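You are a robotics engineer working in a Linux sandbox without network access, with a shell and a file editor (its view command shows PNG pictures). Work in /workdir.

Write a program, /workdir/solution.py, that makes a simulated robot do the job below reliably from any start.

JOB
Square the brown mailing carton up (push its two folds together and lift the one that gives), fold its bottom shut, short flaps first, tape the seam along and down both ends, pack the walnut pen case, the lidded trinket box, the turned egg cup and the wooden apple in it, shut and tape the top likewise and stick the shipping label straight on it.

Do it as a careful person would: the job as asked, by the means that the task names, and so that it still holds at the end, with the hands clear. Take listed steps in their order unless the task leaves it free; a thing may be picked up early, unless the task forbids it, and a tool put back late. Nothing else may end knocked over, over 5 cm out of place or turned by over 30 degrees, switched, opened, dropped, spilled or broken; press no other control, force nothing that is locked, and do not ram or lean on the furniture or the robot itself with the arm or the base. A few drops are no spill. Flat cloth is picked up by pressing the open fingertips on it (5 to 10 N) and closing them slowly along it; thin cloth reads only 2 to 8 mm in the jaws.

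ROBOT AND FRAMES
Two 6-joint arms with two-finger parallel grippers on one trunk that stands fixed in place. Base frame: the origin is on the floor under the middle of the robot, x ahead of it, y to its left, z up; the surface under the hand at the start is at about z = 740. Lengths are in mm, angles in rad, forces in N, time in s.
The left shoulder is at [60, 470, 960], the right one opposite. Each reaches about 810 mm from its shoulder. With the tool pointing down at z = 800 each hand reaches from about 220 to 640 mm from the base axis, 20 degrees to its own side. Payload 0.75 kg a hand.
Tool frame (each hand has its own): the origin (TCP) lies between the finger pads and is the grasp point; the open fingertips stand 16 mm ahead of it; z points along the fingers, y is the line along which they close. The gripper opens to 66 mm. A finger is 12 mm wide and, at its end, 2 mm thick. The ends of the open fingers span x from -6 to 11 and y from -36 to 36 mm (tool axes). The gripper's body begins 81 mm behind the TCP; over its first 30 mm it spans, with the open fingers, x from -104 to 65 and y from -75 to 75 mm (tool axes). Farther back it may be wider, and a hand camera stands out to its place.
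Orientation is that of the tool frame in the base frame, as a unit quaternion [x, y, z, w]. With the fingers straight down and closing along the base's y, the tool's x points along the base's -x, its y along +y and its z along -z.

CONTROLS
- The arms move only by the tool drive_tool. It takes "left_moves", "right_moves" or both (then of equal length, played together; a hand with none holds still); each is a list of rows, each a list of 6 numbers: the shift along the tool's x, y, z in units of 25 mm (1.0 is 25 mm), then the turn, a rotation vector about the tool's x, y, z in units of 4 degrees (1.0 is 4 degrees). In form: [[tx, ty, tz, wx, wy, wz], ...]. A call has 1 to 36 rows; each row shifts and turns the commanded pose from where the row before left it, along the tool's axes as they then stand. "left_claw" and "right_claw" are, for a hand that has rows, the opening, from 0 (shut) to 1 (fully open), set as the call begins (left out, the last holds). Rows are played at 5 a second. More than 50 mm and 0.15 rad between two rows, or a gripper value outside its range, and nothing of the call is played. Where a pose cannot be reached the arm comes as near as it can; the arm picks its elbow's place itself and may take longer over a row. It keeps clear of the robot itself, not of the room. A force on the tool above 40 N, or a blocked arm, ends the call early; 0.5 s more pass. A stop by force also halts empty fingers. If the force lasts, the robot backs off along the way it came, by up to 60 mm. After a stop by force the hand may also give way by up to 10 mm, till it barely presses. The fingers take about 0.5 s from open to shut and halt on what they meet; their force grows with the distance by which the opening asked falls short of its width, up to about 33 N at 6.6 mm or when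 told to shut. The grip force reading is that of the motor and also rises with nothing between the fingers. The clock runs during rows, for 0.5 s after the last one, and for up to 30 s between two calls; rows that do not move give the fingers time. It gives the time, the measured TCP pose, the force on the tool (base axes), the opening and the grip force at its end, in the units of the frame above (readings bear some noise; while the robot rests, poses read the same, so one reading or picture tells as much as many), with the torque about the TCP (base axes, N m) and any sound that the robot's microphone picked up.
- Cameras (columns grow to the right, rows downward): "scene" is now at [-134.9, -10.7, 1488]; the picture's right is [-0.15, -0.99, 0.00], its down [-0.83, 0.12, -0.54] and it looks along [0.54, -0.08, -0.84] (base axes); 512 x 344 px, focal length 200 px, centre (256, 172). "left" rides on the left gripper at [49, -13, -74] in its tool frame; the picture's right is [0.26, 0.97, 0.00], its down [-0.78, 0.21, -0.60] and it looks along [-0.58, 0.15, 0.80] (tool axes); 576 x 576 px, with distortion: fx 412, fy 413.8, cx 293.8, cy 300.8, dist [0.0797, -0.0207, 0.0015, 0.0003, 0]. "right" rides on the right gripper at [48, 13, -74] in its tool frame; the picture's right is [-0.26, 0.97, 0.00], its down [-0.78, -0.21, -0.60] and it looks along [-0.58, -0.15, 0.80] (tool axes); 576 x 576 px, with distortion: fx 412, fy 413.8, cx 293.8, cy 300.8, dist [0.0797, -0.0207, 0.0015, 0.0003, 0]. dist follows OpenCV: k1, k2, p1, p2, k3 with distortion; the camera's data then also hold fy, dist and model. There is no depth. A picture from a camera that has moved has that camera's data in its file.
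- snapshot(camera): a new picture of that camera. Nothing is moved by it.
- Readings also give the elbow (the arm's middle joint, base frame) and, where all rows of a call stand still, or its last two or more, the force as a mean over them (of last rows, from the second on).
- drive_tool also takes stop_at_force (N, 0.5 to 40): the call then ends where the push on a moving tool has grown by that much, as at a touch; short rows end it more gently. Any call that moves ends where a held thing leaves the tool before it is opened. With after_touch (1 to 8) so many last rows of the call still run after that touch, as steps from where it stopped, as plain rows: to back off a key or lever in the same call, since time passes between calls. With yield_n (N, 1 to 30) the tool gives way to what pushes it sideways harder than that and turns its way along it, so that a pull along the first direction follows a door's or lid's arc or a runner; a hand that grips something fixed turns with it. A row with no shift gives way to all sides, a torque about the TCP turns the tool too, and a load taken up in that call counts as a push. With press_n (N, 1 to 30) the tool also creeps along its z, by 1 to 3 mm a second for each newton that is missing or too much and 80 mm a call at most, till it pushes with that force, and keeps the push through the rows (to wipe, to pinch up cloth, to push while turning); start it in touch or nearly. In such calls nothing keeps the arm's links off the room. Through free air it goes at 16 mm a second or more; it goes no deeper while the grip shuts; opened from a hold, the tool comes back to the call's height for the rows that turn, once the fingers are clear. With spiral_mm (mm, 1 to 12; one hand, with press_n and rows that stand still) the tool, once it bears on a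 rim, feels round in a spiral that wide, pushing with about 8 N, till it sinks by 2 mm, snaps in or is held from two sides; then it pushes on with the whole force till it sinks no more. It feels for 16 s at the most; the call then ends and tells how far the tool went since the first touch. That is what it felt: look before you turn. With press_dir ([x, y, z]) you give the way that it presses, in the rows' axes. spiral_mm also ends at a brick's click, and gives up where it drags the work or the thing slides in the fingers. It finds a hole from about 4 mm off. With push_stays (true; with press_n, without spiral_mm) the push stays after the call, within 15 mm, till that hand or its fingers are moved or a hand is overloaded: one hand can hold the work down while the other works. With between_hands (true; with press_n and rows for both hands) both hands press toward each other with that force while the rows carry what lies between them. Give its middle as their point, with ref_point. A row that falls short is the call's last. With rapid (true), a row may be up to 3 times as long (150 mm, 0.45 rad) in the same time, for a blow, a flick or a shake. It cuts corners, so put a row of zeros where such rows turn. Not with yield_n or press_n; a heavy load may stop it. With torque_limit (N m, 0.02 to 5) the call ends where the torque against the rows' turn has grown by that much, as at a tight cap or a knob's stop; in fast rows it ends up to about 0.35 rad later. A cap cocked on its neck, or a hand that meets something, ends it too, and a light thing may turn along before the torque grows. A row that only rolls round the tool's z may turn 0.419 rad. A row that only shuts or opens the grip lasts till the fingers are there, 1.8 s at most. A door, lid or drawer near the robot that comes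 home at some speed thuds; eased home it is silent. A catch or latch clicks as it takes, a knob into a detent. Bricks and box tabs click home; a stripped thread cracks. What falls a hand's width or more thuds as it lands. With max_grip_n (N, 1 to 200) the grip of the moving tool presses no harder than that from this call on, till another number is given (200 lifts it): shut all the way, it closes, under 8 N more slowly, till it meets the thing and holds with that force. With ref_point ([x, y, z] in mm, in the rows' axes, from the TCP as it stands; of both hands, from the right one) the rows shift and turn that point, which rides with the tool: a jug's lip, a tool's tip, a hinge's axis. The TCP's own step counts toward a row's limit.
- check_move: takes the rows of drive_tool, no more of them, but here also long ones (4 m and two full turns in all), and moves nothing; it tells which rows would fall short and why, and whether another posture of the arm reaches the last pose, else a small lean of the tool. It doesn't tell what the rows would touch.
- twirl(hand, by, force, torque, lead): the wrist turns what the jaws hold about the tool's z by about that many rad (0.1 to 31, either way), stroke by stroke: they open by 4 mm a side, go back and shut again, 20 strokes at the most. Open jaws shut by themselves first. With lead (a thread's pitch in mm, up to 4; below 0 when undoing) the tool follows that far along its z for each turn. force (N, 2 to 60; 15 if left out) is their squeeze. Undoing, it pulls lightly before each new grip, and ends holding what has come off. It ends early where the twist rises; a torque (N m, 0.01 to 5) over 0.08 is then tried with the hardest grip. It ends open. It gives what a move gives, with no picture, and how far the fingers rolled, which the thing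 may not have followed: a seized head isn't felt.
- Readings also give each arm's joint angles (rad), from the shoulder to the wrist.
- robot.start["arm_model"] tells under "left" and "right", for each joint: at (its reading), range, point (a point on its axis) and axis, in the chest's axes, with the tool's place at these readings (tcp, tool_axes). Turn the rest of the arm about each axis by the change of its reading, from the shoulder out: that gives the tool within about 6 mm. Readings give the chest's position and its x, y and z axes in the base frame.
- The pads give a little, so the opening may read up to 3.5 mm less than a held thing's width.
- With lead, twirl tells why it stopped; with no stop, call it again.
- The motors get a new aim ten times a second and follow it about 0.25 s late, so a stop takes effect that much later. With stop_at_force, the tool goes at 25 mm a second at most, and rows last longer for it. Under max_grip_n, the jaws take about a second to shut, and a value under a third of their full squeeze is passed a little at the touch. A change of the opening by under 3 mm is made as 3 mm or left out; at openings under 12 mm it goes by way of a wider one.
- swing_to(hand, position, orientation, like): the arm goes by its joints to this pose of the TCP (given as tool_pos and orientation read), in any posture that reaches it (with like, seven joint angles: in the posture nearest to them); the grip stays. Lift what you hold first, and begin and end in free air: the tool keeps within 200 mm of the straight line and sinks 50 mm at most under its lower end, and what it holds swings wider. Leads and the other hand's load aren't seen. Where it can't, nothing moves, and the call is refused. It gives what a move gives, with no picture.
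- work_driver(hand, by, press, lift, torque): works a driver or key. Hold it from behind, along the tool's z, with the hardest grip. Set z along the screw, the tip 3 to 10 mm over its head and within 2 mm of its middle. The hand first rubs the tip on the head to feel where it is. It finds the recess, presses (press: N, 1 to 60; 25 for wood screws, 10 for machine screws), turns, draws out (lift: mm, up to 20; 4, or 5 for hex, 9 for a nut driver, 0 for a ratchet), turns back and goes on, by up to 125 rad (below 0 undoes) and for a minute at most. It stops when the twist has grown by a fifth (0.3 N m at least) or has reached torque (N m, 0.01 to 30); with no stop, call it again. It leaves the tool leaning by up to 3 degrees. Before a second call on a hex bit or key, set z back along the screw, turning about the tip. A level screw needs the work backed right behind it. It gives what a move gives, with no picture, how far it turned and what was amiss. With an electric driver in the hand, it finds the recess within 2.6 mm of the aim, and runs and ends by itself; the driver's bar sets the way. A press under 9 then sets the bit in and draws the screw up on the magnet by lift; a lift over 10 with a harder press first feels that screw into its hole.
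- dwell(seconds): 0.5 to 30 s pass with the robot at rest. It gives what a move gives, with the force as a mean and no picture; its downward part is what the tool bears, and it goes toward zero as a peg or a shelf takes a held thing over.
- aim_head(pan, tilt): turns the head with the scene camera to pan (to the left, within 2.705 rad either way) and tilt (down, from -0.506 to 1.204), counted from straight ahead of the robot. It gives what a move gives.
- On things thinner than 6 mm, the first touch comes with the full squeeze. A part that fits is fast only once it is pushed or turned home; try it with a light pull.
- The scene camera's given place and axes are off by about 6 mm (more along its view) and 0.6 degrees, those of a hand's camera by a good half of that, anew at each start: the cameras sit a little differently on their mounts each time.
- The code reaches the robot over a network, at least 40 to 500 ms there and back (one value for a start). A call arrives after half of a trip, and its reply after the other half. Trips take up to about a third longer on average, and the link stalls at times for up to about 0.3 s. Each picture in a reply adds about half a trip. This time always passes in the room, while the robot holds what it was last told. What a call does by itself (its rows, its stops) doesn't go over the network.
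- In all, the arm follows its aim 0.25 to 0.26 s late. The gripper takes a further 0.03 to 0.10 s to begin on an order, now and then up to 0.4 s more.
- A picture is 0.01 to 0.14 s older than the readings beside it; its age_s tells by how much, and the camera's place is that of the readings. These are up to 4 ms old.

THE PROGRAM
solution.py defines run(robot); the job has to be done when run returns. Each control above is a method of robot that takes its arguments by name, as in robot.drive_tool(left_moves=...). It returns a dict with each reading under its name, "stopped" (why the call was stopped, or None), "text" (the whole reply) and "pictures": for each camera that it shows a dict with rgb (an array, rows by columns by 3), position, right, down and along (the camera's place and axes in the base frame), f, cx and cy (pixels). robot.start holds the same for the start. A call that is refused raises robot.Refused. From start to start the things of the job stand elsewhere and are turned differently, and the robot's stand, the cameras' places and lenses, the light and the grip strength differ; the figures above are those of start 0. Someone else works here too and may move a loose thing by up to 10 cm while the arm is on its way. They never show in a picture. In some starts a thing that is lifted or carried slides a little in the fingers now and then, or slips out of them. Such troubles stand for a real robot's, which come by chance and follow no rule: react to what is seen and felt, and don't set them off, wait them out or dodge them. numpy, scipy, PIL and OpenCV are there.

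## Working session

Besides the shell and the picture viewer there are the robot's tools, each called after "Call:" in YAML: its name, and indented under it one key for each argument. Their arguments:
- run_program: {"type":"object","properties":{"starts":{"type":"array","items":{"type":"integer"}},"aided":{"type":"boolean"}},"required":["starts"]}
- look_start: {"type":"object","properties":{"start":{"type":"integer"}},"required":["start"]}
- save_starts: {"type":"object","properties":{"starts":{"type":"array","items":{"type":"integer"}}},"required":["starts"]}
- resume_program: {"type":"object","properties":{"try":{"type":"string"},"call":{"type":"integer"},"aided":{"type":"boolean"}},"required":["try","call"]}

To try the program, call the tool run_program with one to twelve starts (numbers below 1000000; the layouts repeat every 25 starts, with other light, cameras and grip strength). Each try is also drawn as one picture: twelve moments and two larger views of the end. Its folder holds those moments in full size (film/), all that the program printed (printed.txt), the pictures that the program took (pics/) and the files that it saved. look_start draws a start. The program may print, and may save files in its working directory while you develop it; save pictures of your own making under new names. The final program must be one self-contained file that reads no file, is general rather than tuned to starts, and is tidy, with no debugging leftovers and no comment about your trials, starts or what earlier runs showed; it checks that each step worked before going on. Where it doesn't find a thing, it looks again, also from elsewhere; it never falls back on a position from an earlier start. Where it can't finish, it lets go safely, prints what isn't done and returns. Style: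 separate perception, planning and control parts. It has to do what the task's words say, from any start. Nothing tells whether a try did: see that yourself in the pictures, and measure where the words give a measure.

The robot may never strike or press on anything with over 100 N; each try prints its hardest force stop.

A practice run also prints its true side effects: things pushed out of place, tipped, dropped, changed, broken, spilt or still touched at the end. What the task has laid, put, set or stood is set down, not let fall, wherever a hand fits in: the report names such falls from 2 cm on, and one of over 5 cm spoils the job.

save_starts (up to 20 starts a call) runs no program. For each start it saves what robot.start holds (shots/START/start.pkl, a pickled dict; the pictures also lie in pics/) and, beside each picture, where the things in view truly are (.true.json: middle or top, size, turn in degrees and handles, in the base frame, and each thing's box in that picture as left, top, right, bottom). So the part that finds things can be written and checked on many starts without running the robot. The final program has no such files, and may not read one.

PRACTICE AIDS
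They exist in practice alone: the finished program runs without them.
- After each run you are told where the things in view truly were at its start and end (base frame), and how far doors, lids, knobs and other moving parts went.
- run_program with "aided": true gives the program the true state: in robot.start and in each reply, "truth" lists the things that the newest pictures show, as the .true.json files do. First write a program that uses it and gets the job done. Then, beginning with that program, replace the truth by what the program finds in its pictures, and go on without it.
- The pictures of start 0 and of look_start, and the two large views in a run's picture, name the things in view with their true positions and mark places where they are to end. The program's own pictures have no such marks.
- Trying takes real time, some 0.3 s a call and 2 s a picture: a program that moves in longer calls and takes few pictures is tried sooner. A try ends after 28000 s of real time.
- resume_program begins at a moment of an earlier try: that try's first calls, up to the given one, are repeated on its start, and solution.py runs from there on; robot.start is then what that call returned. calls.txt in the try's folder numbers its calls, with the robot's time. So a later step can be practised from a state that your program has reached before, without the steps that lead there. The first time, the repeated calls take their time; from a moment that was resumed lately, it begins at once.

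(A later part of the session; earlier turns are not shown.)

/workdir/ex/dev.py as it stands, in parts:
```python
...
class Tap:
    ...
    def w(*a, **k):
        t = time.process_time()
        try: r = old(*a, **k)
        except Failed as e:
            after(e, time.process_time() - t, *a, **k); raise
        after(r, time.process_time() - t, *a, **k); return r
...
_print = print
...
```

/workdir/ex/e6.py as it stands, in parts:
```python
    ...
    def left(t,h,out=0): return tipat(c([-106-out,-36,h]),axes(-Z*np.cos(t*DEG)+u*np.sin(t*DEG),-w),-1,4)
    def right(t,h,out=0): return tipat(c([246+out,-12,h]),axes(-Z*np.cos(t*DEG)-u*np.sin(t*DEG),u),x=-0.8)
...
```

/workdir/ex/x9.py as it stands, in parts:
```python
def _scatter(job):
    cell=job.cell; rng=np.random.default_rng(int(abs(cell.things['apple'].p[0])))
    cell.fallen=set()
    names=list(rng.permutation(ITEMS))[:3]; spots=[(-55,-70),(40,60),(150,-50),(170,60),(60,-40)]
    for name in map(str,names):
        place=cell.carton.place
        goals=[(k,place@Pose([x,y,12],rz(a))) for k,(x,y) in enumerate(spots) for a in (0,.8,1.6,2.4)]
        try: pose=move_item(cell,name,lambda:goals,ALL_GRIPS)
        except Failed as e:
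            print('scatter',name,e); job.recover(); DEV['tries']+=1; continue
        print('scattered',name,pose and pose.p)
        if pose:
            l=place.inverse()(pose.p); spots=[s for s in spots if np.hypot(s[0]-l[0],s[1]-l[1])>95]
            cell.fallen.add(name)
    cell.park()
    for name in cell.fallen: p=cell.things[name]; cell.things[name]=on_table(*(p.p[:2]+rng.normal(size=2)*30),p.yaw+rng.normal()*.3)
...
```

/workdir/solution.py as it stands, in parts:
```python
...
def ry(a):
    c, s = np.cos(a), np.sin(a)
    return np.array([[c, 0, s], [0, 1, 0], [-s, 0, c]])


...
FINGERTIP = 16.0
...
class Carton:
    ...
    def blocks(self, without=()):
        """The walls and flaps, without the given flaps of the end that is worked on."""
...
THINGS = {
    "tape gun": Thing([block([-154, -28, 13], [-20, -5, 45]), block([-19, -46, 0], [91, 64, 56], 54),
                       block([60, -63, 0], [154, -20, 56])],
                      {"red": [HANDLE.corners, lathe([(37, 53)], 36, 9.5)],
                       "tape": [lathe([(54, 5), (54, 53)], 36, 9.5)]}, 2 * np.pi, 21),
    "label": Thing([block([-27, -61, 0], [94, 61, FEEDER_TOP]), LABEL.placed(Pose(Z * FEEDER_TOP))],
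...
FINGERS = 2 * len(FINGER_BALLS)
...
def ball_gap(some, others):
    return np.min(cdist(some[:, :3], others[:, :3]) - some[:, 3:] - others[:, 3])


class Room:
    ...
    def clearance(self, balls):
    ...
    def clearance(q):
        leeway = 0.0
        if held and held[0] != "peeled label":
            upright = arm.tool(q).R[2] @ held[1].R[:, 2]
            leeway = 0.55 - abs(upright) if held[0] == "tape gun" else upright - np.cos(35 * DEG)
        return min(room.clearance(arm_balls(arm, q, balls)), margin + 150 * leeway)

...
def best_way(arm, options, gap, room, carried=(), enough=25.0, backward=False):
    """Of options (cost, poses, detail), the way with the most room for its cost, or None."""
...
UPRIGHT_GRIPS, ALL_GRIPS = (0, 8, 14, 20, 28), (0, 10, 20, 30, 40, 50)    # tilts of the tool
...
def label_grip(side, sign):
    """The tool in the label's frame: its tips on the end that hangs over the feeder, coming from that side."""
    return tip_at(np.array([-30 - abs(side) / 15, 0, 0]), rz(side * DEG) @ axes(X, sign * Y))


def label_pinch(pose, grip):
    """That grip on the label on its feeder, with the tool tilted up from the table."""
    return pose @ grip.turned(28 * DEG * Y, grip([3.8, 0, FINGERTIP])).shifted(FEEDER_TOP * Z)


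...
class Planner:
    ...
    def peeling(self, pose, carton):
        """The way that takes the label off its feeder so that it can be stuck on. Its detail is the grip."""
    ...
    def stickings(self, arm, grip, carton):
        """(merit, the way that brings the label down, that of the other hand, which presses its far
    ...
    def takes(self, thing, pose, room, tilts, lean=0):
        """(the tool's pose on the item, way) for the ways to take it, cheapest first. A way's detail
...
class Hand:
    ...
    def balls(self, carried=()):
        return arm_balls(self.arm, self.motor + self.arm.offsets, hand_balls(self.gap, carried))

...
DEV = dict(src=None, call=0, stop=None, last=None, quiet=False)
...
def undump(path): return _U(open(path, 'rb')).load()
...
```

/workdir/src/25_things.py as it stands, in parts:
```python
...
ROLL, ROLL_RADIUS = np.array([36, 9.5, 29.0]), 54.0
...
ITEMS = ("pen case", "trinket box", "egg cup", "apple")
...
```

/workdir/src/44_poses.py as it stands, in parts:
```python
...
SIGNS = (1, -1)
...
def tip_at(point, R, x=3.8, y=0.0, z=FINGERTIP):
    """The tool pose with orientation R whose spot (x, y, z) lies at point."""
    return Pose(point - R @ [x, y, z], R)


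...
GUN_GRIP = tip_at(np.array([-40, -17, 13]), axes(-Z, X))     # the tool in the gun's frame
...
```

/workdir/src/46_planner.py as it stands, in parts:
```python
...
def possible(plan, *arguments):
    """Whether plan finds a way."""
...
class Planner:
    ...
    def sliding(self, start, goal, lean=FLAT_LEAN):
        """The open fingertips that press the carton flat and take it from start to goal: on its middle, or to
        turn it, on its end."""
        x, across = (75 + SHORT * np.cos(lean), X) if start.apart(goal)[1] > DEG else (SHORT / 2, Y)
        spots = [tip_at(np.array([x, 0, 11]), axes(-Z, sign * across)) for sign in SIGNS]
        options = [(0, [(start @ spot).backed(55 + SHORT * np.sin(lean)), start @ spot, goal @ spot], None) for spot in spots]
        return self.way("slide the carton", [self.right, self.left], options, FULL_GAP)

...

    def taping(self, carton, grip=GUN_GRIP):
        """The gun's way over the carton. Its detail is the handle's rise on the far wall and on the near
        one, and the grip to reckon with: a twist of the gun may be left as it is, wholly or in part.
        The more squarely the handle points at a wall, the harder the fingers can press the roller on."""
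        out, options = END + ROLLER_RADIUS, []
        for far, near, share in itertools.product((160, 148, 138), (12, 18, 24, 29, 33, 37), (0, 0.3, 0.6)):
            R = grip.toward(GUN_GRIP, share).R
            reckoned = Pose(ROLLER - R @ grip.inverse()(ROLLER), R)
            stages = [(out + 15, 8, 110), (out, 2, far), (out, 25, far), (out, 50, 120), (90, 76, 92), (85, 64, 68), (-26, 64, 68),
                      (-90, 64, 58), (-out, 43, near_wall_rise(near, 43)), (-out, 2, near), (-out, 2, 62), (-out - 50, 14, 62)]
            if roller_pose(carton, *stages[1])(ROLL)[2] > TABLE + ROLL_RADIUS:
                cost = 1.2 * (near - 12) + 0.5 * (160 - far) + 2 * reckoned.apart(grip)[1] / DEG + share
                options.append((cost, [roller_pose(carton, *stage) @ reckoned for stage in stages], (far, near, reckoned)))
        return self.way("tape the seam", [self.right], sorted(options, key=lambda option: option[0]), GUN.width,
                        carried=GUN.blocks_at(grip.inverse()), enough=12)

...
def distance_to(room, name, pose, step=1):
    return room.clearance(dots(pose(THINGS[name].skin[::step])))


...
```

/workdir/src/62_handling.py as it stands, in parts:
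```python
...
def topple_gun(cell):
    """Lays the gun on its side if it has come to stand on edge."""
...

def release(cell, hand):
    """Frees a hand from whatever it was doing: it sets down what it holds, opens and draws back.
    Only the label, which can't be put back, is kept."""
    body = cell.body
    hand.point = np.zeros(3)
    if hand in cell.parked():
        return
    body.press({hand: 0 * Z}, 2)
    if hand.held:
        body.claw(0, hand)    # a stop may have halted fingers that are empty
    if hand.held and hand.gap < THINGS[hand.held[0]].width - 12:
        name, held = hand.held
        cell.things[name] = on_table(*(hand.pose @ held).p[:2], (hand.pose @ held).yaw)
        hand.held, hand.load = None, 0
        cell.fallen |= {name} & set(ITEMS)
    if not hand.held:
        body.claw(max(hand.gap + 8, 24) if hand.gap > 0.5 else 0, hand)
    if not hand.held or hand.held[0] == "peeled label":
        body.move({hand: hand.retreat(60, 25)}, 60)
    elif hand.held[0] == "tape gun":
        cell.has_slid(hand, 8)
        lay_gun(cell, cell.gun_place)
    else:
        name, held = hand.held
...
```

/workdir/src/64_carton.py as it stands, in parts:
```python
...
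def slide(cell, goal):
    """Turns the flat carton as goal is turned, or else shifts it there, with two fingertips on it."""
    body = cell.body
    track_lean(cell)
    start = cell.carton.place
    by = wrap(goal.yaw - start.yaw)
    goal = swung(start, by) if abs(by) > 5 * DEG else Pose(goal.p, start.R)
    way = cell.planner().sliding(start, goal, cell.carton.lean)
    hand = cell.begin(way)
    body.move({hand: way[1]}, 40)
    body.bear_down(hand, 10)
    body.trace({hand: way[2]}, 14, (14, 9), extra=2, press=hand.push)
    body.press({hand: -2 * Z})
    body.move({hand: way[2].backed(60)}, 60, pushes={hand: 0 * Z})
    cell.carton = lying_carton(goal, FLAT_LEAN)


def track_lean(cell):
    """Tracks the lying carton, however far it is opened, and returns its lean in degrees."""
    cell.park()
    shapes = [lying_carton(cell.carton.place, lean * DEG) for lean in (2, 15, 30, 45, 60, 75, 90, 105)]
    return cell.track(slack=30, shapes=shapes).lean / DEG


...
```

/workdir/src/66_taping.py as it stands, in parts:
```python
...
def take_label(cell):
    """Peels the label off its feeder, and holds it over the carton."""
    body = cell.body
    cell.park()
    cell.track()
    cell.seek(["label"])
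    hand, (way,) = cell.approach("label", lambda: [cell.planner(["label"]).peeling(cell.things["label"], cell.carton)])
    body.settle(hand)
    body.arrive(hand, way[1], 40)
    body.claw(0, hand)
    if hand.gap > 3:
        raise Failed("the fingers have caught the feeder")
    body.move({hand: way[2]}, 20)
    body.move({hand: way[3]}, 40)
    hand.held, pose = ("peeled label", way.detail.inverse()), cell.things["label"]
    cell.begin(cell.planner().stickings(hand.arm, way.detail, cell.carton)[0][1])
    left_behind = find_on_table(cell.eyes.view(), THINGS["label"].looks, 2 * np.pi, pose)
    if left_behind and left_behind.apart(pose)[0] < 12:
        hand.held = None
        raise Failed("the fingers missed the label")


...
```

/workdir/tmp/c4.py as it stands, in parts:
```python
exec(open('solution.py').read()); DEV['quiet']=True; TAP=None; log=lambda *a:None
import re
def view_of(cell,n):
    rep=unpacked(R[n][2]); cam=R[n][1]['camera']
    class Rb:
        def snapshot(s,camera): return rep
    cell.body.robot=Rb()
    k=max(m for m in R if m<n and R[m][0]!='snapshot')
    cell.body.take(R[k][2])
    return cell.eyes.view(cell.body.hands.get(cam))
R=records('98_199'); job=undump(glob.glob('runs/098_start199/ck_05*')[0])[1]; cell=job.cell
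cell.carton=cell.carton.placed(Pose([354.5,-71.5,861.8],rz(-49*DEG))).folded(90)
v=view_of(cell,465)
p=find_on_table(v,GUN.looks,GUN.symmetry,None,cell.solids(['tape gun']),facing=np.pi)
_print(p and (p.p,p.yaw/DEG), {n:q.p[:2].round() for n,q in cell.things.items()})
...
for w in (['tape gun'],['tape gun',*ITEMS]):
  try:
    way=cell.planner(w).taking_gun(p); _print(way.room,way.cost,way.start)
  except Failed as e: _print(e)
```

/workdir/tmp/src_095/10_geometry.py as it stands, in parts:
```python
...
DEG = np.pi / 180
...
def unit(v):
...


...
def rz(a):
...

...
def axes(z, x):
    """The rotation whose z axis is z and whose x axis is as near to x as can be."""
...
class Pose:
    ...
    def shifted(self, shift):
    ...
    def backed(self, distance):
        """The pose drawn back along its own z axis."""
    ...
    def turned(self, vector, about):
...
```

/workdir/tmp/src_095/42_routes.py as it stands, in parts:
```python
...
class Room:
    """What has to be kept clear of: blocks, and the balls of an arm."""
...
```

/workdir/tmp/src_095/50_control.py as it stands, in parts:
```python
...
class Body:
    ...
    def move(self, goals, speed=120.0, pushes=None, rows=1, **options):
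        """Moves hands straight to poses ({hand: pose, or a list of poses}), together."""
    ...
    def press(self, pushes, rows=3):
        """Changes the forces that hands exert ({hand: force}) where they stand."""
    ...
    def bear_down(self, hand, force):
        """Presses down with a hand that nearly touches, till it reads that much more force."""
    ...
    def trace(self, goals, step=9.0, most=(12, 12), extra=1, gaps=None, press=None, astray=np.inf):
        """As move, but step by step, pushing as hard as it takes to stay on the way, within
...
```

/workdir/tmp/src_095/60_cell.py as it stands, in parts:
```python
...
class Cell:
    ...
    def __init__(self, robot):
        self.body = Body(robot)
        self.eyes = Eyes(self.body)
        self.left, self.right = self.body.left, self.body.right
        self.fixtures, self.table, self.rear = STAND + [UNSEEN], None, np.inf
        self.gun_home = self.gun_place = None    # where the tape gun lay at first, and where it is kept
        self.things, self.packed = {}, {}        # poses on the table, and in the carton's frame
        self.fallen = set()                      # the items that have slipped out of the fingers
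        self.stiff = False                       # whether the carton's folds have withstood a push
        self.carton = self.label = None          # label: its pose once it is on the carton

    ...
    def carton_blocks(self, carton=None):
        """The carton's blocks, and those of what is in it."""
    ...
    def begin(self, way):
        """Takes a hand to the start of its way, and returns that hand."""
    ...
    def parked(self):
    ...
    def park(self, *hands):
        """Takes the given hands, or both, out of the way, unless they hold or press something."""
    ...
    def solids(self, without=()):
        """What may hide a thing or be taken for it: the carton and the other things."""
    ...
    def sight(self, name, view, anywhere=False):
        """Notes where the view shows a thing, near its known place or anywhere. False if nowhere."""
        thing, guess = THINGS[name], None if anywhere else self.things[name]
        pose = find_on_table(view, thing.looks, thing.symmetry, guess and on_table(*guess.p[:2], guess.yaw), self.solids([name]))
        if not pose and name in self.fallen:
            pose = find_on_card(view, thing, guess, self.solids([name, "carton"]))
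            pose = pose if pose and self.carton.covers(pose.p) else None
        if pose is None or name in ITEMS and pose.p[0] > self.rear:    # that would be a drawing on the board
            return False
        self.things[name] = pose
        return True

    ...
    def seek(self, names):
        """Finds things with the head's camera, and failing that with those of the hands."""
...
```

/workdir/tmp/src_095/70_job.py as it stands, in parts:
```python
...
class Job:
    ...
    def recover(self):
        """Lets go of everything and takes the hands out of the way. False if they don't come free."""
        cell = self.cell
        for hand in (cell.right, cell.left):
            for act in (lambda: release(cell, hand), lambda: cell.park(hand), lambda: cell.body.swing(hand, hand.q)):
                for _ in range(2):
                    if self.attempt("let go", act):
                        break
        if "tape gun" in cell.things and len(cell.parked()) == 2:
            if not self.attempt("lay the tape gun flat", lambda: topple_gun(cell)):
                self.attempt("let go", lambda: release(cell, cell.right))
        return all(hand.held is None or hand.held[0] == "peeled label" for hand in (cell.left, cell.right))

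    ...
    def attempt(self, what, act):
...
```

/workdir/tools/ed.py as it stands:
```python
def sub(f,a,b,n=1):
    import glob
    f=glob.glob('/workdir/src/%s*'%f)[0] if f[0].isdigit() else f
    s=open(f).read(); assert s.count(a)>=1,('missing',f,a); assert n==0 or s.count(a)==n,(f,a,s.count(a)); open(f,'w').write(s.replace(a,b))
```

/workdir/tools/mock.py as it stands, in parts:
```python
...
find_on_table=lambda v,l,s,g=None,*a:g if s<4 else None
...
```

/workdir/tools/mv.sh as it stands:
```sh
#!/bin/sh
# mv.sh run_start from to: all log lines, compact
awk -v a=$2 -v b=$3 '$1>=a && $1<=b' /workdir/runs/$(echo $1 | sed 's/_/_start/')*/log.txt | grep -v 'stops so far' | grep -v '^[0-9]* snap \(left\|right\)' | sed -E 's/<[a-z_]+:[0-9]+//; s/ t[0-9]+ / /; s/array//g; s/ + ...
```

```bash
cd /workdir; cat tools/mockall.sh tools/go.sh tools/build.sh; grep -n "solution" tools/mock.py; python3 - <<'E'
import sys; sys.path.insert(0,'tools')
from ed import sub
sub('46','''    def taping(self, carton, grip=GUN_GRIP):
''','''    def towing(self, pose):
        """The open fingertips that press on the gun's roll and draw it to where it can be lifted. That is their detail."""
        top, options = pose([*ROLL[:2], 53]), []
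        inward = unit((self.right.shoulder - top) * [1, 1, 0])
        for turn, distance in itertools.product((0, 25, -25, 50, -50, 80, -80), (60, 100, 150)):
            way = rz(turn * DEG) @ inward
            track = [pose.shifted(share * distance * way) for share in (0, 0.3, 0.65, 1)]
            gaps = [distance_to(Room(self.blocks), "tape gun", each) for each in track]
            if min(gaps[1:]) > min(gaps[0], 4) and all(possible(self.taking_gun, each) for each in track[2:]):
                for tilt, sign in itertools.product((0, 10, 18), SIGNS):
                    on = tip_at(top, axes(-Z, sign * inward)).turned(tilt * DEG * np.cross(Z, inward), top)
                    options.append((0.05 * distance + 0.5 * tilt - min(gaps[-1], 20),
                                    [on.backed(60), on, on.shifted(distance * way)], track[-1]))
        return self.way("draw the tape gun nearer", [self.right], options, 50)

    def taping(self, carton, grip=GUN_GRIP):
''')
sub('62','''def release(cell, hand):
''','''def drag(cell, way):
    """Presses the fingertips on what lies under them, and takes that along the way."""
    body, hand = cell.body, cell.begin(way)
    body.move({hand: way[1]}, 40)
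    body.bear_down(hand, 10)
    body.trace({hand: way[2]}, 14, (14, 9), extra=2, press=hand.push)
    body.press({hand: -2 * Z})
    body.move({hand: way[2].backed(60)}, 60, pushes={hand: 0 * Z})


def tow_gun(cell):
    """Draws the gun nearer if it has come to lie where it can't be lifted."""
    planner = cell.planner(["tape gun"])
    planner.blocks += cell.carton_blocks()
    if "tape gun" in cell.fallen and not possible(planner.taking_gun, cell.things["tape gun"]):
        cell.seek(["tape gun"])
        way = planner.towing(cell.things["tape gun"])
        drag(cell, way)
        cell.things["tape gun"] = way.detail
        cell.park()


def release(cell, hand):
''')
sub('62','''        cell.fallen |= {name} & set(ITEMS)
''','''        cell.fallen.add(name)
''')
sub('64','''    body = cell.body
    track_lean(cell)
    start = cell.carton.place
''','''    track_lean(cell)
    start = cell.carton.place
''')
sub('64','''    way = cell.planner().sliding(start, goal, cell.carton.lean)
    hand = cell.begin(way)
    body.move({hand: way[1]}, 40)
    body.bear_down(hand, 10)
    body.trace({hand: way[2]}, 14, (14, 9), extra=2, press=hand.push)
    body.press({hand: -2 * Z})
    body.move({hand: way[2].backed(60)}, 60, pushes={hand: 0 * Z})
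''','''    drag(cell, cell.planner().sliding(start, goal, cell.carton.lean))
''')
sub('60','''        if not pose and name in self.fallen:
''','''        if not pose and name in self.fallen - set(ITEMS) and anywhere:
            pose = find_on_table(view, thing.looks, thing.symmetry, None, self.solids([name]), facing=np.pi)
        if not pose and name in self.fallen & set(ITEMS):
''')
sub('60','''# the items that have slipped''','''# the things that have slipped''')
sub('70','''        if "tape gun" in cell.things and len(cell.parked()) == 2:
            if not self.attempt("lay the tape gun flat", lambda: topple_gun(cell)):
                self.attempt("let go", lambda: release(cell, cell.right))
''','''        for act in (topple_gun, tow_gun):
            if "tape gun" in cell.things and len(cell.parked()) == 2:
                if not self.attempt("lay the tape gun ready", lambda: act(cell)):
                    self.attempt("let go", lambda: release(cell, cell.right))
''')
E
grep -n "fallen" src/*.py ex/dev.py tools/mock.py | cut -c1-140
```

```text
#!/bin/sh
cd /workdir; export OMP_NUM_THREADS=1 OPENBLAS_NUM_THREADS=1; tools/build.sh
python3 tools/mock.py $(seq 0 2 24) > tmp/mock_a.txt 2>&1 & python3 tools/mock.py $(seq 1 2 23) > tmp/mock_b.txt 2>&1; wait
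cat tmp/mock_a.txt tmp/mock_b.txt | grep -v 'as is 0 \[\]' | tr '\n' '~' | sed 's/~LAYOUT/\nL/g; s/~ */; /g; s/workplace//g; s/trinket box/tri/g; s/egg cup/egg/g; s/pen case/pen/g' | cut -c1-${1:-260}
#!/bin/sh
# tools/go.sh "python for DEV" : builds solution.py with the harness
cd /workdir; cat src/*.py ex/dev.py > solution.py; echo "DEV.update($1)" >> solution.py; [ -n "$2" ] && cat $2 >> solution.py; python3 -m py_compile solution.py
#!/bin/sh
# tools/build.sh [experiment]  -> solution.py
cd /workdir
if [ -n "$1" ]; then cat src/*.py ex/dev.py "$@" > solution.py; else cat src/*.py > solution.py; fi
python3 -m py_compile solution.py
3:exec(compile(''.join(open(f).read() for f in sorted(glob.glob('/workdir/src/*.py'))),'/workdir/solution.py','exec'))
src/34_finding.py:106:    """The pose of a thing that has fallen onto the flat carton or into the open one, or None."""
src/60_cell.py:16:        self.fallen = set()                      # the things that have slipped out of the fingers
src/60_cell.py:119:        if not pose and name in self.fallen - set(ITEMS) and anywhere:
src/60_cell.py:121:        if not pose and name in self.fallen & set(ITEMS):
src/62_handling.py:132:    if "tape gun" in cell.fallen and not possible(planner.taking_gun, cell.things["tape gun"]):
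src/62_handling.py:154:        cell.fallen.add(name)
```

```bash
cd /workdir && cat > tools/mockbg.sh <<'E'
#!/bin/sh
cd /workdir; export OMP_NUM_THREADS=1 OPENBLAS_NUM_THREADS=1
nohup nice python3 tools/mock.py $(seq 0 2 24) > tmp/mock_a.txt 2>&1 &
nohup nice python3 tools/mock.py $(seq 1 2 23) > tmp/mock_b.txt 2>&1 &
E
cat > tools/mockres.sh <<'E'
#!/bin/sh
cd /workdir; cat tmp/mock_a.txt tmp/mock_b.txt | grep -v 'as is 0 \[\]' | tr '\n' '~' | sed 's/~LAYOUT/\nL/g; s/~ */; /g; s/workplace//g; s/trinket box/tri/g; s/egg cup/egg/g; s/pen case/pen/g' | cut -c1-${1:-260}
E
chmod +x tools/mock*.sh; tools/go.sh "tries=3,src='98_199',call=449,last='tape the bottom'"; cat >> tmp/c4.py <<'E'
import time; t=time.time()
pl=cell.planner(['tape gun']); pl.blocks+=cell.carton_blocks(); w=pl.towing(p); _print(w.room,w.cost,w.detail.p,time.time()-t)
E
python3 tmp/c4.py | tail -1; setsid tools/mockbg.sh
```

```text
there is no room or reach to take the tape gunTraceback (most recent call last):
  File "/workdir/tmp/c4.py", line 22, in <module>
    pl=cell.planner(['tape gun']); pl.blocks+=cell.carton_blocks(); w=pl.towing(p); _print(w.room,w.cost,w.detail.p,time.time()-t)
                                                                      ~~~~~~~~~^^^
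  File "<string>", line 1668, in towing
  File "<string>", line 3451, in w
  File "<string>", line 1462, in way
Failed: there is no room or reach to draw the tape gun nearer
bash: setsid: command not found
```

```bash
cd /workdir && sed -i '$d' tmp/c4.py; cat >> tmp/c4.py <<'E'
pl=cell.planner(['tape gun']); pl.blocks+=cell.carton_blocks(); pose=p
top=pose([*ROLL[:2], 53]); inward = unit((pl.right.shoulder - top) * [1, 1, 0])
for turn, distance in itertools.product((0, 25, -25, 50, -50), (60, 100, 150)):
    way = rz(turn * DEG) @ inward
    track = [pose.shifted(share * distance * way) for share in (0, 0.3, 0.65, 1)]
    _print(turn,distance,[round(distance_to(Room(pl.blocks), "tape gun", each)) for each in track],[possible(pl.taking_gun,e) for e in track[2:]],[possible(cell.planner(['tape gun']).taking_gun,e) for e in track[2:]])
E
python3 tmp/c4.py | tail -15
```

```text
(array([ 620.6, -263. ,  740. ]), np.float64(-172.41237905377585)) {'tape gun': array([ 436., -522.]), 'label': array([596.,  82.]), 'apple': array([ 566., -456.]), 'trinket box': array([ 601., -379.]), 'pen case': array([ 396., -650.]), 'egg cup': array([ 344., -484.])}
[('brown mailing carton', None, None), ('walnut pen case', None, None), ('brown mailing carton inside', None, None), ('lidded trinket box', None, None), ('turned egg cup', None, None), ('wooden apple', None, None), ('shipping label', None, None), ('brown mailing carton left bottom flap', None, None)]
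there is no room or reach to take the tape gun
there is no room or reach to take the tape gunTraceback (most recent call last):
  File "/workdir/tmp/c4.py", line 27, in <module>
    _print(turn,distance,[round(distance_to(Room(pl.blocks), "tape gun", each)) for each in track],[possible(pl.taking_gun,e) for e in track[2:]],[possible(cell.planner(['tape gun']).taking_gun,e) for e in track[2:]])
                                                                                                    ~~~~~~~~^^^^^^^^^^^^^^^^^
  File "<string>", line 1445, in possible
  File "<string>", line 1642, in taking_gun
  File "<string>", line 1230, in best_way
  File "<string>", line 1640, in <genexpr>
  File "<string>", line 1377, in gun_lift
  File "<string>", line 89, in turned
TypeError: 'int' object is not callable
```

```bash
cd /workdir && sed -i 's/for turn, distance/for veer, distance/; s/rz(turn \* DEG)/rz(veer * DEG)/; s/_print(turn,/_print(veer,/' tmp/c4.py src/46_planner.py; python3 tmp/c4.py | tail -15
```

```text
0 60 [-32, -22, -3, 15] [False, False] [False, True]
0 100 [-32, -11, 20, 48] [False, False] [True, True]
0 150 [-32, 2, 47, 59] [False, True] [True, True]
25 60 [-32, -23, -12, 2] [False, True] [False, True]
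25 100 [-32, -18, 3, 9] [False, False] [True, True]
25 150 [-32, -8, 8, 0] [False, True] [True, True]
-25 60 [-32, -21, -1, 19] [False, False] [False, True]
-25 100 [-32, -9, 23, 12] [False, False] [True, True]
-25 150 [-32, 5, 13, 3] [False, True] [True, True]
50 60 [-32, -26, -23, -18] [False, False] [False, False]
50 100 [-32, -24, -17, -15] [False, False] [False, False]
50 150 [-32, -22, -15, -14] [False, False] [False, False]
-50 60 [-32, -22, -6, 11] [False, False] [False, False]
-50 100 [-32, -13, 12, 0] [False, False] [False, True]
-50 150 [-32, -1, -1, -1] [False, False] [True, True]
```

```bash
cd /workdir && python3 - <<'E'
import sys; sys.path.insert(0,'tools')
from ed import sub
sub('46','''all(possible(self.taking_gun, each) for each in track[2:]):''','''possible(self.taking_gun, track[-1]):''')
E
tools/go.sh "tries=3,src='98_199',call=449,last='tape the bottom'"; tools/mockbg.sh
```

```text
(no output)
```

Call:
resume_program:
  try: "098_start199"
  call: 449
  aided: true

```text
start 199: the program ran to its end; ended at 1003 s after 180 calls; force stops 0; side effects: none; picture: runs/099_start199/film.png
truly, at the start (base frame, mm): brown mailing carton middle [405.0, -150.0, 742.0], turned -90.0 degrees; walnut pen case middle [633.0, -77.0, 753.0], turned 52.0 degrees; brown mailing carton inside top [360.0, -150.0, 813.0], turned -90.0 degrees; lidded trinket box middle [394.0, 9.0, 761.0], turned 79.0 degrees; turned egg cup middle [520.0, 84.0, 761.0], turned -163.0 degrees; wooden apple middle [394.0, 119.0, 760.0], turned 101.0 degrees; shipping label middle [598.0, 80.0, 815.0], turned -90.0 degrees; brown mailing carton left bottom flap middle [323.0, -115.0, 748.0], turned to 0.0 degrees (shut 90.0, open 0.0); brown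 mailing carton front bottom flap middle [319.0, -150.0, 742.0], turned to 0.0 degrees (shut 90.0, open 0.0); brown mailing carton left wall middle [405.0, -115.0, 748.0], turned to 2.0 degrees (shut 90.0, open 0.0); brown mailing carton back bottom flap middle [319.0, -290.0, 751.0], turned to 0.0 degrees (shut 90.0, open 0.0); brown mailing carton back wall middle [405.0, -290.0, 751.0], turned to 178.0 degrees (shut 90.0, open 0.0); brown mailing carton left top flap middle [487.0, -115.0, 748.0], turned to 0.0 degrees (shut 90.0, open 0.0); label feeder middle [631.0, 80.0, 777.0], turned -90.0 degrees; brown mailing carton front top flap middle [491.0, -150.0, 742.0], turned to 0.0 degrees (shut 90.0, open 0.0); brown mailing carton back top flap middle [491.0, -290.0, 751.0], turned to 0.0 degrees (shut 90.0, open 0.0)
truly, at the end (base frame, mm): brown mailing carton middle [300.0, -120.0, 861.0], turned -49.0 degrees; walnut pen case middle [395.0, -653.0, 753.0], turned -179.0 degrees; brown mailing carton inside top [354.0, -72.0, 906.0], turned -49.0 degrees; lidded trinket box middle [601.0, -382.0, 761.0], turned 108.0 degrees; turned egg cup middle [391.0, -444.0, 761.0], turned 62.0 degrees; wooden apple middle [563.0, -457.0, 760.0], turned -64.0 degrees; shipping label middle [598.0, 80.0, 815.0], turned -90.0 degrees; brown mailing carton left bottom flap middle [307.0, -19.0, 908.0], turned to 90.0 degrees (shut 90.0, open 0.0); red tape gun middle [440.0, -531.0, 769.0], turned 9.0 degrees
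truly, parts that move: brown mailing carton left bottom flap turns from 90 (shut) to 0 (open) degrees: 0 at the start, 0 to 93.1 on the way, 90 at the end; brown mailing carton front bottom flap turns from 90 (shut) to 0 (open) degrees: 0 at the start, -0.2 to 90.3 on the way, 90.3 at the end; brown mailing carton left wall turns from 90 (shut) to 0 (open) degrees: 2 at the start, 2 to 135 on the way, 89.8 at the end; brown mailing carton back bottom flap turns from 90 (shut) to 0 (open) degrees: 0 at the start, -1.4 to 90.3 on the way, 90.3 at the end; brown mailing carton back wall turns from 90 (shut) to 0 (open) degrees: 178 at the start, 45 to 178 on the way, 90.2 at the end; brown mailing carton left top flap turns from 90 (shut) to 0 (open) degrees: 0 at the start, 0 to 0 on the way, 0 at the end; brown mailing carton front top flap turns from 90 (shut) to 0 (open) degrees: 0 at the start, -0.5 to 3.6 on the way, 1.4 at the end; brown mailing carton back top flap turns from 90 (shut) to 0 (open) degrees: 0 at the start, 0 to 4.8 on the way, 1 at the end
Trouble with the step 'tape the bottom': a move was stopped (stopped in row 4 (right hand): the held thing left the tool; the commanded pose is now the measured one).
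failed at call 449
ended at call 629
```

```bash
cd /workdir && tools/mv.sh 098_182 548 575 | cut -c1-165; tools/mv.sh 098_192 165 176 | cut -c1-150
```

```text
548 trace:2091| l [379 -5 910] lag [-1 -0 -0] F [0 -1 -2] push [0 -0 -0] gap 0| r [309 -69 910] lag [1 0 0] F [-1 1 -2] push [-0 -0 -0] gap 0
549 trace:2091| l [386 -0 914] lag [-2 -0 -2] F [2 -2 -1] push [-0 -0 -0] gap 0| r [303 -74 911] lag [0 -0 0] F [1 0 -2] push [0 0 -0] gap 0
550 trace:2091| l [386 1 914] lag [3 2 -2] F [5 -6 2] push [-0 0 -2] gap 0| r [299 -81 912] lag [-1 0 -0] F [3 5 1] push [0 -0 -0] gap 0
551 trace:2091| l [389 5 913] lag [6 4 -1] F [-2 -1 0] push [-0 0 -4] gap 0| r [293 -87 913] lag [-2 0 -1] F [2 5 -1] push [0 0 -1] gap 0
552 trace:2091| l [395 11 912] lag [6 4 -2] F [-4 2 11] push [0 0 -4] gap 0| r [287 -93 912] lag [-2 0 -2] F [5 6 1] push [-0 -0 -2] gap 0
553 trace:2091| l [405 19 909] lag [2 1 -0] F [-2 -2 8] push [2 1 -5] gap 0| r [281 -98 910] lag [-2 0 -3] F [6 5 2] push [-1 -0 -3] gap 0
554 trace:2091| l [416 29 902] lag [-3 -3 3] F [-5 2 6] push [2 0 -6] gap 0| r [274 -104 907] lag [-1 0 -3] F [4 4 5] push [-2 -0 -5] gap 0
555 trace:2091| l [418 30 901] lag [0 0 0] F [-6 2 5] push [2 -0 -4] gap 0| r [268 -110 902] lag [-1 0 -3] F [3 2 6] push [-3 -0 -7] gap 0
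556 trace:2091| l [421 32 899] lag [2 3 -1] F [0 -2 5] push [3 -0 -3] gap 0| r [260 -113 894] lag [1 0 -0] F [4 2 5] push [-3 -0 -10] gap 0
557 trace:2091| l [428 38 890] lag [-0 0 2] F [-4 0 3] push [2 0 -4] gap 0| r [254 -117 886] lag [3 -0 1] F [1 0 5] push [-3 0 -10] gap 0
558 trace:2091| l [431 41 886] lag [1 2 0] F [-8 1 3] push [2 1 -3] gap 0| r [252 -119 880] lag [1 -2 0] F [2 2 5] push [-1 0 -9] gap 0
559 trace:2091| l [433 43 881] lag [3 4 -0] F [-7 -1 4] push [2 2 -2] gap 0| r [248 -125 873] lag [0 -0 0] F [1 1 6] push [-1 -0 -9] gap 0
560 trace:2091| l [458 67 869] lag [-17 -17 3] F [1 1 1] push [2 3 -2] gap 0| r [245 -127 865] lag [1 -0 1] F [-1 -2 0] push [-1 -0 -8] gap 0
561 trace:2091| l [443 56 857] lag [-0 -3 8] F [-3 2 1] push [0 0 -1] gap 0| r [245 -130 855] lag [1 2 2] F [0 -2 1] push [-0 -0 -8] gap 0
562 trace:2091| l [444 52 860] lag [-1 0 -2] F [8 -5 -2] push [1 -1 4] gap 0| r [246 -128 847] lag [0 0 1] F [-1 -2 1] push [-0 0 -6] gap 0
563 trace:2091| l [442 50 850] lag [0 1 -0] F [8 -6 -2] push [0 -0 2] gap 0| r [247 -122 843] lag [1 -2 -2] F [-5 -6 9] push [0 1 -5] gap 0
564 trace:2091| l [441 51 841] lag [-0 -0 0] F [6 -5 -2] push [0 -0 2] gap 0| r [249 -119 842] lag [2 -4 -9] F [-10 -13 25] push [0 0 -6] gap 0
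565 trace:2091| l [441 51 841] lag [-0 -0 0] F [2 -1 -2] push [-0 0 3] gap 0| r [249 -118 841] lag [2 -4 -9] F [-12 -12 25] push [1 -1 -10] gap 0
566 spread_flaps:2787| l [422 33 950] lag [-0 -0 0] F [-2 2 -1] gap 0| r [268 -112 947] lag [-3 1 0] F [0 0 -2] gap 0
567 park:2219| l [331 326 1188] lag [0 -1 -0] F [3 -1 2] gap 0
568 claw:2122| l [330 327 1187] lag [1 -1 0] F [2 0 2] gap 66
569 park:2219| r [311 -469 1184] lag [1 -1 -0] F [1 -1 -2] gap 0
570 claw:2122| r [311 -469 1185] lag [1 -0 -2] F [1 0 -1] gap 65
571 snap scene btf=-38
573 TRACK spread_flaps:2791 [358 -89 792] yaw -35 lean 90 [-39 0 -35 0] err [-0 -0 0] spread 0 yaw 0 2s
573 PRINT Trouble with the step 'spread the flaps': the flaps don't stay spread.
573 at attempt:3300 > <lambda>:3209 > spread_flaps:2792
573 PRINT failed at call 573
165 begin:2200| r [631 -186 872] lag [0 -0 1] F [4 2 -2] gap 62
166 close_in:2337| r [657 -172 820] lag [1 0 1] F [-6 -3 1] gap 62
167 settle:2110| r [659 -171 822] lag [-1 -0 0] F [-6 -3 1] gap 62
168 settle:2110| r [659 -171 821] lag [-1 -0 1] F [6 3 -2] gap 62
169 settle:2110| r [659 -171 823] lag [-1 -0 -0] F [7 3 -2] gap 62
170 settle:2110| r [658 -171 822] lag [-0 -0 -0] F [8 4 -2] gap 62
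171 SIGHT egg cup right True [675 -161] 0 err [-1 -0] 0 age 0 0s
172 arrive:2116| r [680 -160 785] lag [-2 -0 -1] F [-8 -3 1] gap 62
173 settle:2110| r [679 -160 781] lag [-1 0 1] F [9 4 -3] gap 62
174 settle:2110| r [679 -160 784] lag [-1 -0 -0] F [2 0 -3] gap 62
175 settle:2110| r [682 -157 794] lag [-4 -3 -10] F [9 5 -2] gap 62
175 PRINT Trouble with the step 'make room': a hand is held up.
175 at attempt:3300 > make_room:3247 > fetch:2582 > move_item:2414 > close_in:2348 > arrive:2119 > settle:2099
175 PRINT failed at call 175
176 release:2499| r [682 -158 795] lag [-4 -2 -11] F [8 5 -2] gap 62
```

```bash
cd /workdir && python3 - <<'E'
import sys; sys.path.insert(0,'tools')
from ed import sub
sub('44','''    """(cost, the tool's pose in the thing's frame) for the ways to hold an item, cheapest first."""
    options = [(0.12 * tilt + 0.12 * abs(along) + (sign < 0) * 0.1,
                tip_at(np.array([along, 0, thing.hold]), ry(sign * tilt * DEG) @ axes(-Z, X),
                       z=FINGERTIP - thing.depth))
               for tilt in tilts for sign in SIGNS[:1 + (tilt > 0)]
''','''    """(cost, the tool's pose in the thing's frame) for the ways to hold an item, cheapest first. A round
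    one at the end of the arm's reach is held nearer the fingertips."""
    holds = [(tilt, 0) for tilt in tilts] + [(56, 4)] * (tilts == ALL_GRIPS and not thing.symmetry)
    options = [(0.12 * tilt + 0.12 * abs(along) + (sign < 0) * 0.1 + 2 * short,
                tip_at(np.array([along, 0, thing.hold]), ry(sign * tilt * DEG) @ axes(-Z, X),
                       z=FINGERTIP - thing.depth + short))
               for tilt, short in holds for sign in SIGNS[:1 + (tilt > 0)]
''')
E
tools/go.sh "tries=12"; cat > tmp/c2.py <<'E'
exec(open('solution.py').read()); DEV['quiet']=True; TAP=None; log=lambda *a:None
job=undump(sorted(glob.glob('runs/098_start195/ck_02*'))[0])[1]; cell=job.cell
name='trinket box'; th=THINGS[name]
for d in (0,2,4,6,9):
  for w in ([name],[name,'label']):
    pose=cell.things[name].shifted(-d*X); pl=cell.planner(w)
    _print(d,[(t.arm.name,round(t.cost),round(t.room)) for g,t in pl.takes(th,pose,Room(pl.blocks),ALL_GRIPS)])
E
python3 tmp/c2.py; while pgrep -f mock.py >/dev/null; do sleep 2; done; tools/mockres.sh 150
```

```text
0 []
0 []
2 []
2 []
4 []
4 [('right', 15, 0), ('right', 15, 1)]
6 []
6 [('right', 15, 2), ('right', 15, 1)]
9 []
9 [('right', 15, 4), ('right', 15, 1)]
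LAYOUT 0;  [(428, -185, -87)] ['tri', 'apple', 'pen', 'egg'] 8s; items []; OK calls 658 pics 138 t 1201 cpu 18
L 2;  [(420, -61, -96), (390, -140, -96)] ['apple', 'egg'] 6s; items []; OK calls 683 pics 163 t 1239 cpu 25
L 4;  as is 0 ['tri', 'apple', 'egg'] 1s; rake (21, 35, -55); rake (21, 35, -55); items []; OK calls 667 pics 148 t 1238 cpu 17
L 6;  as is 0 ['tri', 'apple', 'egg'] 1s; items []; OK calls 661 pics 153 t 1242 cpu 19
L 8;  [(389, -164, -83), (390, -110, -83)] ['tri', 'apple', 'pen', 'egg'] 3s; items []; OK calls 663 pics 141 t 1199 cpu 16
L 10;  [(390, -110, -80)] ['tri', 'apple'] 1s; HIT right apple 0 arrive:2132<close_in:2366; items []; OK calls 666 pics 160 t 1216 cpu 19
L 12;  [(416, -96, -87)] ['apple', 'egg'] 1s; rake (23, 35, -40); rake (23, 35, -40); items []; OK calls 686 pics 165 t 1263 cpu 19
L 14;  as is 0 ['tri', 'apple', 'egg'] 1s; items []; OK calls 641 pics 143 t 1180 cpu 13
L 16;  [(397, -251, -80)] ['tri', 'apple', 'pen', 'egg'] 3s; items []; OK calls 654 pics 138 t 1194 cpu 14
L 18;  [(364, -152, -98), (378, -140, -98)] ['tri', 'apple', 'pen', 'egg'] 3s; items [('app', 580, -170)]; OK calls 689 pics 157 t 1267 cpu 26
L 20;  as is 0 ['tri', 'apple', 'pen', 'egg'] 1s; items []; OK calls 643 pics 135 t 1181 cpu 13
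L 22;  [(390, -215, -89)] ['tape gun', 'tri', 'apple', 'pen', 'egg'] 6s; items []; OK calls 676 pics 140 t 1270 cpu 26
L 24;  as is 0 ['tri', 'apple', 'egg'] 1s; items []; OK calls 647 pics 143 t 1207 cpu 15
L 1;  [(409, -176, -87)] ['tri', 'apple', 'pen', 'egg'] 6s; items []; OK calls 680 pics 154 t 1252 cpu 23
L 3;  [(370, -106, -80), (390, -140, -80)] ['tape gun', 'apple', 'pen', 'egg'] 8s; items []; OK calls 684 pics 151 t 1276 cpu 25
L 5;  [(393, -197, -82)] ['tri', 'apple', 'pen'] 4s; items []; OK calls 670 pics 152 t 1236 cpu 23
L 7;  [(385, -261, -84), (390, -200, -84)] ['tri', 'apple', 'pen', 'egg'] 7s; items []; HIT arms -1 bear_down:2090<dab:3198; HIT arms -1 claw:2138<sti
L 9;  [(390, -170, -95)] ['tri', 'apple', 'egg'] 5s; items []; OK calls 654 pics 146 t 1210 cpu 19
L 11;  [(417, -290, -80), (402, -200, -80)] ['tri', 'apple', 'pen', 'egg'] 7s; items []; OK calls 667 pics 141 t 1226 cpu 20
L 13;  [(402, -140, -94)] ['tri', 'apple', 'egg'] 3s; rake (6, 52, -55); rake (6, 52, -55); items []; OK calls 670 pics 151 t 1236 cpu 15
L 15;  [(382, -118, -90)] ['tri', 'apple', 'pen', 'egg'] 4s; items []; OK calls 666 pics 148 t 1219 cpu 19
L 17;  as is 0 ['tri', 'apple', 'pen'] 1s; items []; OK calls 642 pics 143 t 1166 cpu 12
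L 19;  [(402, -155, -82)] ['tape gun', 'tri', 'egg'] 3s; rake (26, 45, -55); rake (26, 45, -55); items [('app', 580, -170)]; OK calls 708 pics 167 t 1
L 21;  as is 0 ['tri', 'apple', 'egg'] 1s; items []; OK calls 642 pics 143 t 1180 cpu 13
L 23;  [(392, -139, -91), (402, -110, -91)] ['apple', 'pen', 'egg'] 4s; items []; OK calls 664 pics 149 t 1217 cpu 17; 
```

```bash
cd /workdir && python3 - <<'E'
import sys; sys.path.insert(0,'tools')
from ed import sub
sub('44','''    """(cost, the tool's pose in the thing's frame) for the ways to hold an item, cheapest first. A round
    one at the end of the arm's reach is held nearer the fingertips."""
    holds = [(tilt, 0) for tilt in tilts] + [(56, 4)] * (tilts == ALL_GRIPS and not thing.symmetry)
    options = [(0.12 * tilt + 0.12 * abs(along) + (sign < 0) * 0.1 + 2 * short,
                tip_at(np.array([along, 0, thing.hold]), ry(sign * tilt * DEG) @ axes(-Z, X),
                       z=FINGERTIP - thing.depth + short))
               for tilt, short in holds for sign in SIGNS[:1 + (tilt > 0)]
''','''    """(cost, the tool's pose in the thing's frame) for the ways to hold an item, cheapest first."""
    options = [(0.12 * tilt + 0.12 * abs(along) + (sign < 0) * 0.1,
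                tip_at(np.array([along, 0, thing.hold]), ry(sign * tilt * DEG) @ axes(-Z, X),
                       z=FINGERTIP - thing.depth))
               for tilt in tilts for sign in SIGNS[:1 + (tilt > 0)]
''')
E
tools/go.sh "tries=12"; tools/mockres.sh 400 | grep '^L \(7\|19\);'; cat > tmp/c6.py <<'E'
exec(open('solution.py').read()); DEV['quiet']=True; TAP=None; log=lambda *a:None
for f in sorted(glob.glob('runs/09[1268]_*/ck_16*'),key=lambda f:int(f.split('start')[1].split('/')[0])%25):
    s=int(f.split('start')[1].split('/')[0])
    cell=undump(f)[1].cell
    try: w=cell.planner(['label']).peeling(cell.things['label'],cell.carton)
    except Failed: _print(s%25,'FAIL'); continue
    side=np.arctan2(w.detail.R[1,2],w.detail.R[0,2])/DEG
    m,lay,press=cell.planner().stickings(w.arm,w.detail,cell.carton)[0]
    a,b=lay.balls[-2],press.balls[1]; D=cdist(a[:,:3],b[:,:3])-a[:,3:]-b[:,3]
    _print(s%25,w.arm.name[0],'side %d take %d lay %d gap %d'%(side,w.room,lay.room,D.min()),*np.unravel_index(D.argmin(),D.shape),'above %d'%Room(cell.carton.blocks()).clearance(np.concatenate([x[FINGERS:] for x in lay.balls])),end=' | ')
E
time python3 tmp/c6.py
```

```text
L 7;  [(385, -261, -84), (390, -200, -84)] ['tri', 'apple', 'pen', 'egg'] 7s; items []; HIT arms -1 bear_down:2090<dab:3198; HIT arms -1 claw:2138<stick_label:3187; OK calls 669 pics 141 t 1234 cpu 21
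L 19;  [(402, -155, -82)] ['tape gun', 'tri', 'egg'] 3s; rake (26, 45, -55); rake (26, 45, -55); items [('app', 580, -170)]; OK calls 708 pics 167 t 1322 cpu 27
0 l side 0 take 20 lay 35 gap 61 23 29 above 25 | 0 l side 0 take 15 lay 29 gap 61 23 29 above 25 | 1 l side 0 take 16 lay 31 gap 61 27 28 above 25 | 1 l side 0 take 18 lay 32 gap 61 27 28 above 25 | 2 l side -59 take 17 lay 31 gap 48 12 14 above 31 | 2 l side -59 take 17 lay 32 gap 48 12 14 above 31 | 3 l side 0 take 25 lay 31 gap 61 27 28 above 25 | 3 l side 0 take 19 lay 31 gap 61 27 28 above 25 | 4 l side 0 take 13 lay 28 gap 61 23 29 above 25 | 4 l side 0 take 18 lay 26 gap 61 23 29 above 25 | 5 l side -59 take 17 lay 23 gap 48 12 14 above 31 | 5 l side -59 take 17 lay 27 gap 48 12 14 above 31 | 6 l side 0 take 14 lay 35 gap 61 23 29 above 25 | 7 l side -75 take 4 lay 19 gap 39 14 14 above 43 | 7 l side -75 take 4 lay 15 gap 39 14 14 above 43 | 7 l side -75 take 4 lay 14 gap 39 14 14 above 43 | 8 l side -59 take 17 lay 43 gap 48 12 14 above 31 | 8 l side -59 take 17 lay 39 gap 48 12 14 above 31 | 8 l side -59 take 17 lay 43 gap 48 12 14 above 31 | 9 l side -59 take 17 lay 53 gap 48 12 14 above 31 | 10 l side -14 take 15 lay 14 gap 60 23 28 above 19 | 10 l side -45 take 30 lay 59 gap 57 12 14 above 21 | 11 l side -59 take 17 lay 32 gap 48 12 14 above 31 | 12 l side 0 take 20 lay 30 gap 61 27 28 above 25 | 13 l side -45 take 19 lay 59 gap 57 12 14 above 21 | 13 l side -45 take 18 lay 54 gap 57 12 14 above 21 | 14 l side 0 take 52 lay 30 gap 61 27 28 above 25 | 15 l side 0 take 49 lay 31 gap 61 27 28 above 25 | 16 l side -45 take 30 lay 59 gap 57 12 14 above 21 | 17 l side 0 take 50 lay 26 gap 61 27 28 above 25 | 18 l side 0 take 41 lay 27 gap 61 27 28 above 25 | 20 l side 0 take 15 lay 35 gap 61 23 29 above 25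 | 21 l side 0 take 50 lay 31 gap 61 27 28 above 25 | 21 l side 0 take 50 lay 28 gap 61 27 28 above 25 | 22 l side -45 take 18 lay 2 gap 57 12 14 above 21 | 23 l side -59 take 17 lay 34 gap 48 12 14 above 31 | 23 l side -59 take 17 lay 34 gap 48 12 14 above 31 | 23 l side -59 take 17 lay 45 gap 48 12 14 above 31 | 24 l side 0 take 9 lay 30 gap 61 23 29 above 25 | 
real	0m3.746s
user	0m3.903s
sys	0m0.032s
```

```bash
cd /workdir && cat > tmp/c7.py <<'E'
exec(open('solution.py').read()); DEV['quiet']=True; TAP=None; log=lambda *a:None
for f in sorted(glob.glob('runs/0[89]*_*/ck_16*')):
    s=int(f.split('start')[1].split('/')[0])
    if s%25 not in (7,22): continue
    try: cell=undump(f)[1].cell
    except Exception: continue
    pl=cell.planner(['label']); carton=cell.carton; pose=cell.things['label']; arm=cell.left.arm
    _print(s,s%25,carton.pose.p[:2].round(),round(carton.pose.yaw/DEG),pose.p[:2].round(),round(pose.yaw/DEG),end=': ')
    for sign,side in itertools.product(SIGNS,range(-75,76,15)):
        grip=label_grip(side,sign); pinch=label_pinch(pose,grip)
        takes=[(0.2*(70-back),[pinch.backed(back),pinch,pinch.shifted(pose.R@[-8,0,20]),pinch.shifted(100*Z).backed(back-20)],grip) for back in (70,40)]
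        take=best_way(arm,takes,30,Room(pl.blocks+carton.blocks()),enough=15)
        if take: _print('%d/%d t%d'%(sign,side,take.room),[(round(l.room),round(p.room),round(ball_gap(l.balls[-2],p.balls[1]))) for m,l,p in pl.stickings(arm,grip,carton)],end=' ')
    _print()
E
python3 tmp/c7.py; grep -n "arms" tools/mock.py
```

```text
82 7 [379. -84.] -48 [544. -51.] 7: 1/-75 t0 [(30, 60, 42)] -1/-75 t4 [(22, 60, 39)] 
97 22 [380. -79.] -47 [456. 112.] 30: 1/-75 t11 [(35, 59, 42)] 1/-60 t5 [(18, 59, 51)] 1/-45 t21 [(43, 59, 58)] 1/-30 t5 [(60, 59, 61), (57, 60, 61)] -1/-75 t4 [(29, 59, 39)] -1/-60 t2 [(56, 59, 49)] -1/-45 t20 [(59, 59, 57)] -1/-30 t7 [(60, 59, 60), (60, 60, 60)] 
107 7 [383. -83.] -46 [547. -53.] 8: -1/-75 t4 [(29, 59, 39)] 
147 22 [376. -75.] -46 [454. 112.] 30: 1/-75 t8 [(41, 59, 42)] 1/-60 t4 [(24, 59, 51)] 1/-45 t17 [(49, 59, 58)] 1/-30 t1 [(60, 59, 61), (52, 60, 61)] -1/-75 t4 [(35, 59, 39)] -1/-60 t2 [(56, 59, 49)] -1/-45 t18 [(60, 59, 57)] -1/-30 t4 [(60, 59, 60), (60, 60, 60)] 
157 7 [382. -84.] -47 [544. -51.] 6: 1/-75 t1 [(29, 59, 42)] -1/-75 t4 [(22, 59, 39)] 
182 7 [378. -82.] -46 [547. -50.] 7: 1/-75 t4 [(36, 59, 42)] -1/-75 t4 [(29, 59, 39)] 
182 7 [383. -85.] -47 [547. -51.] 7: 1/-75 t2 [(29, 59, 42)] -1/-75 t4 [(22, 59, 39)] 
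197 22 [378. -71.] -46 [457. 109.] 30: 1/-75 t11 [(42, 58, 42)] 1/-60 t5 [(25, 58, 51)] 1/-45 t11 [(50, 58, 58)] -1/-75 t4 [(36, 58, 39)] -1/-60 t2 [(56, 58, 49)] -1/-45 t18 [(60, 58, 57)] -1/-30 t1 [(60, 58, 60), (60, 60, 60)] 
48:        hits=[('arms',ball_gap(*B.values())+4)]
```

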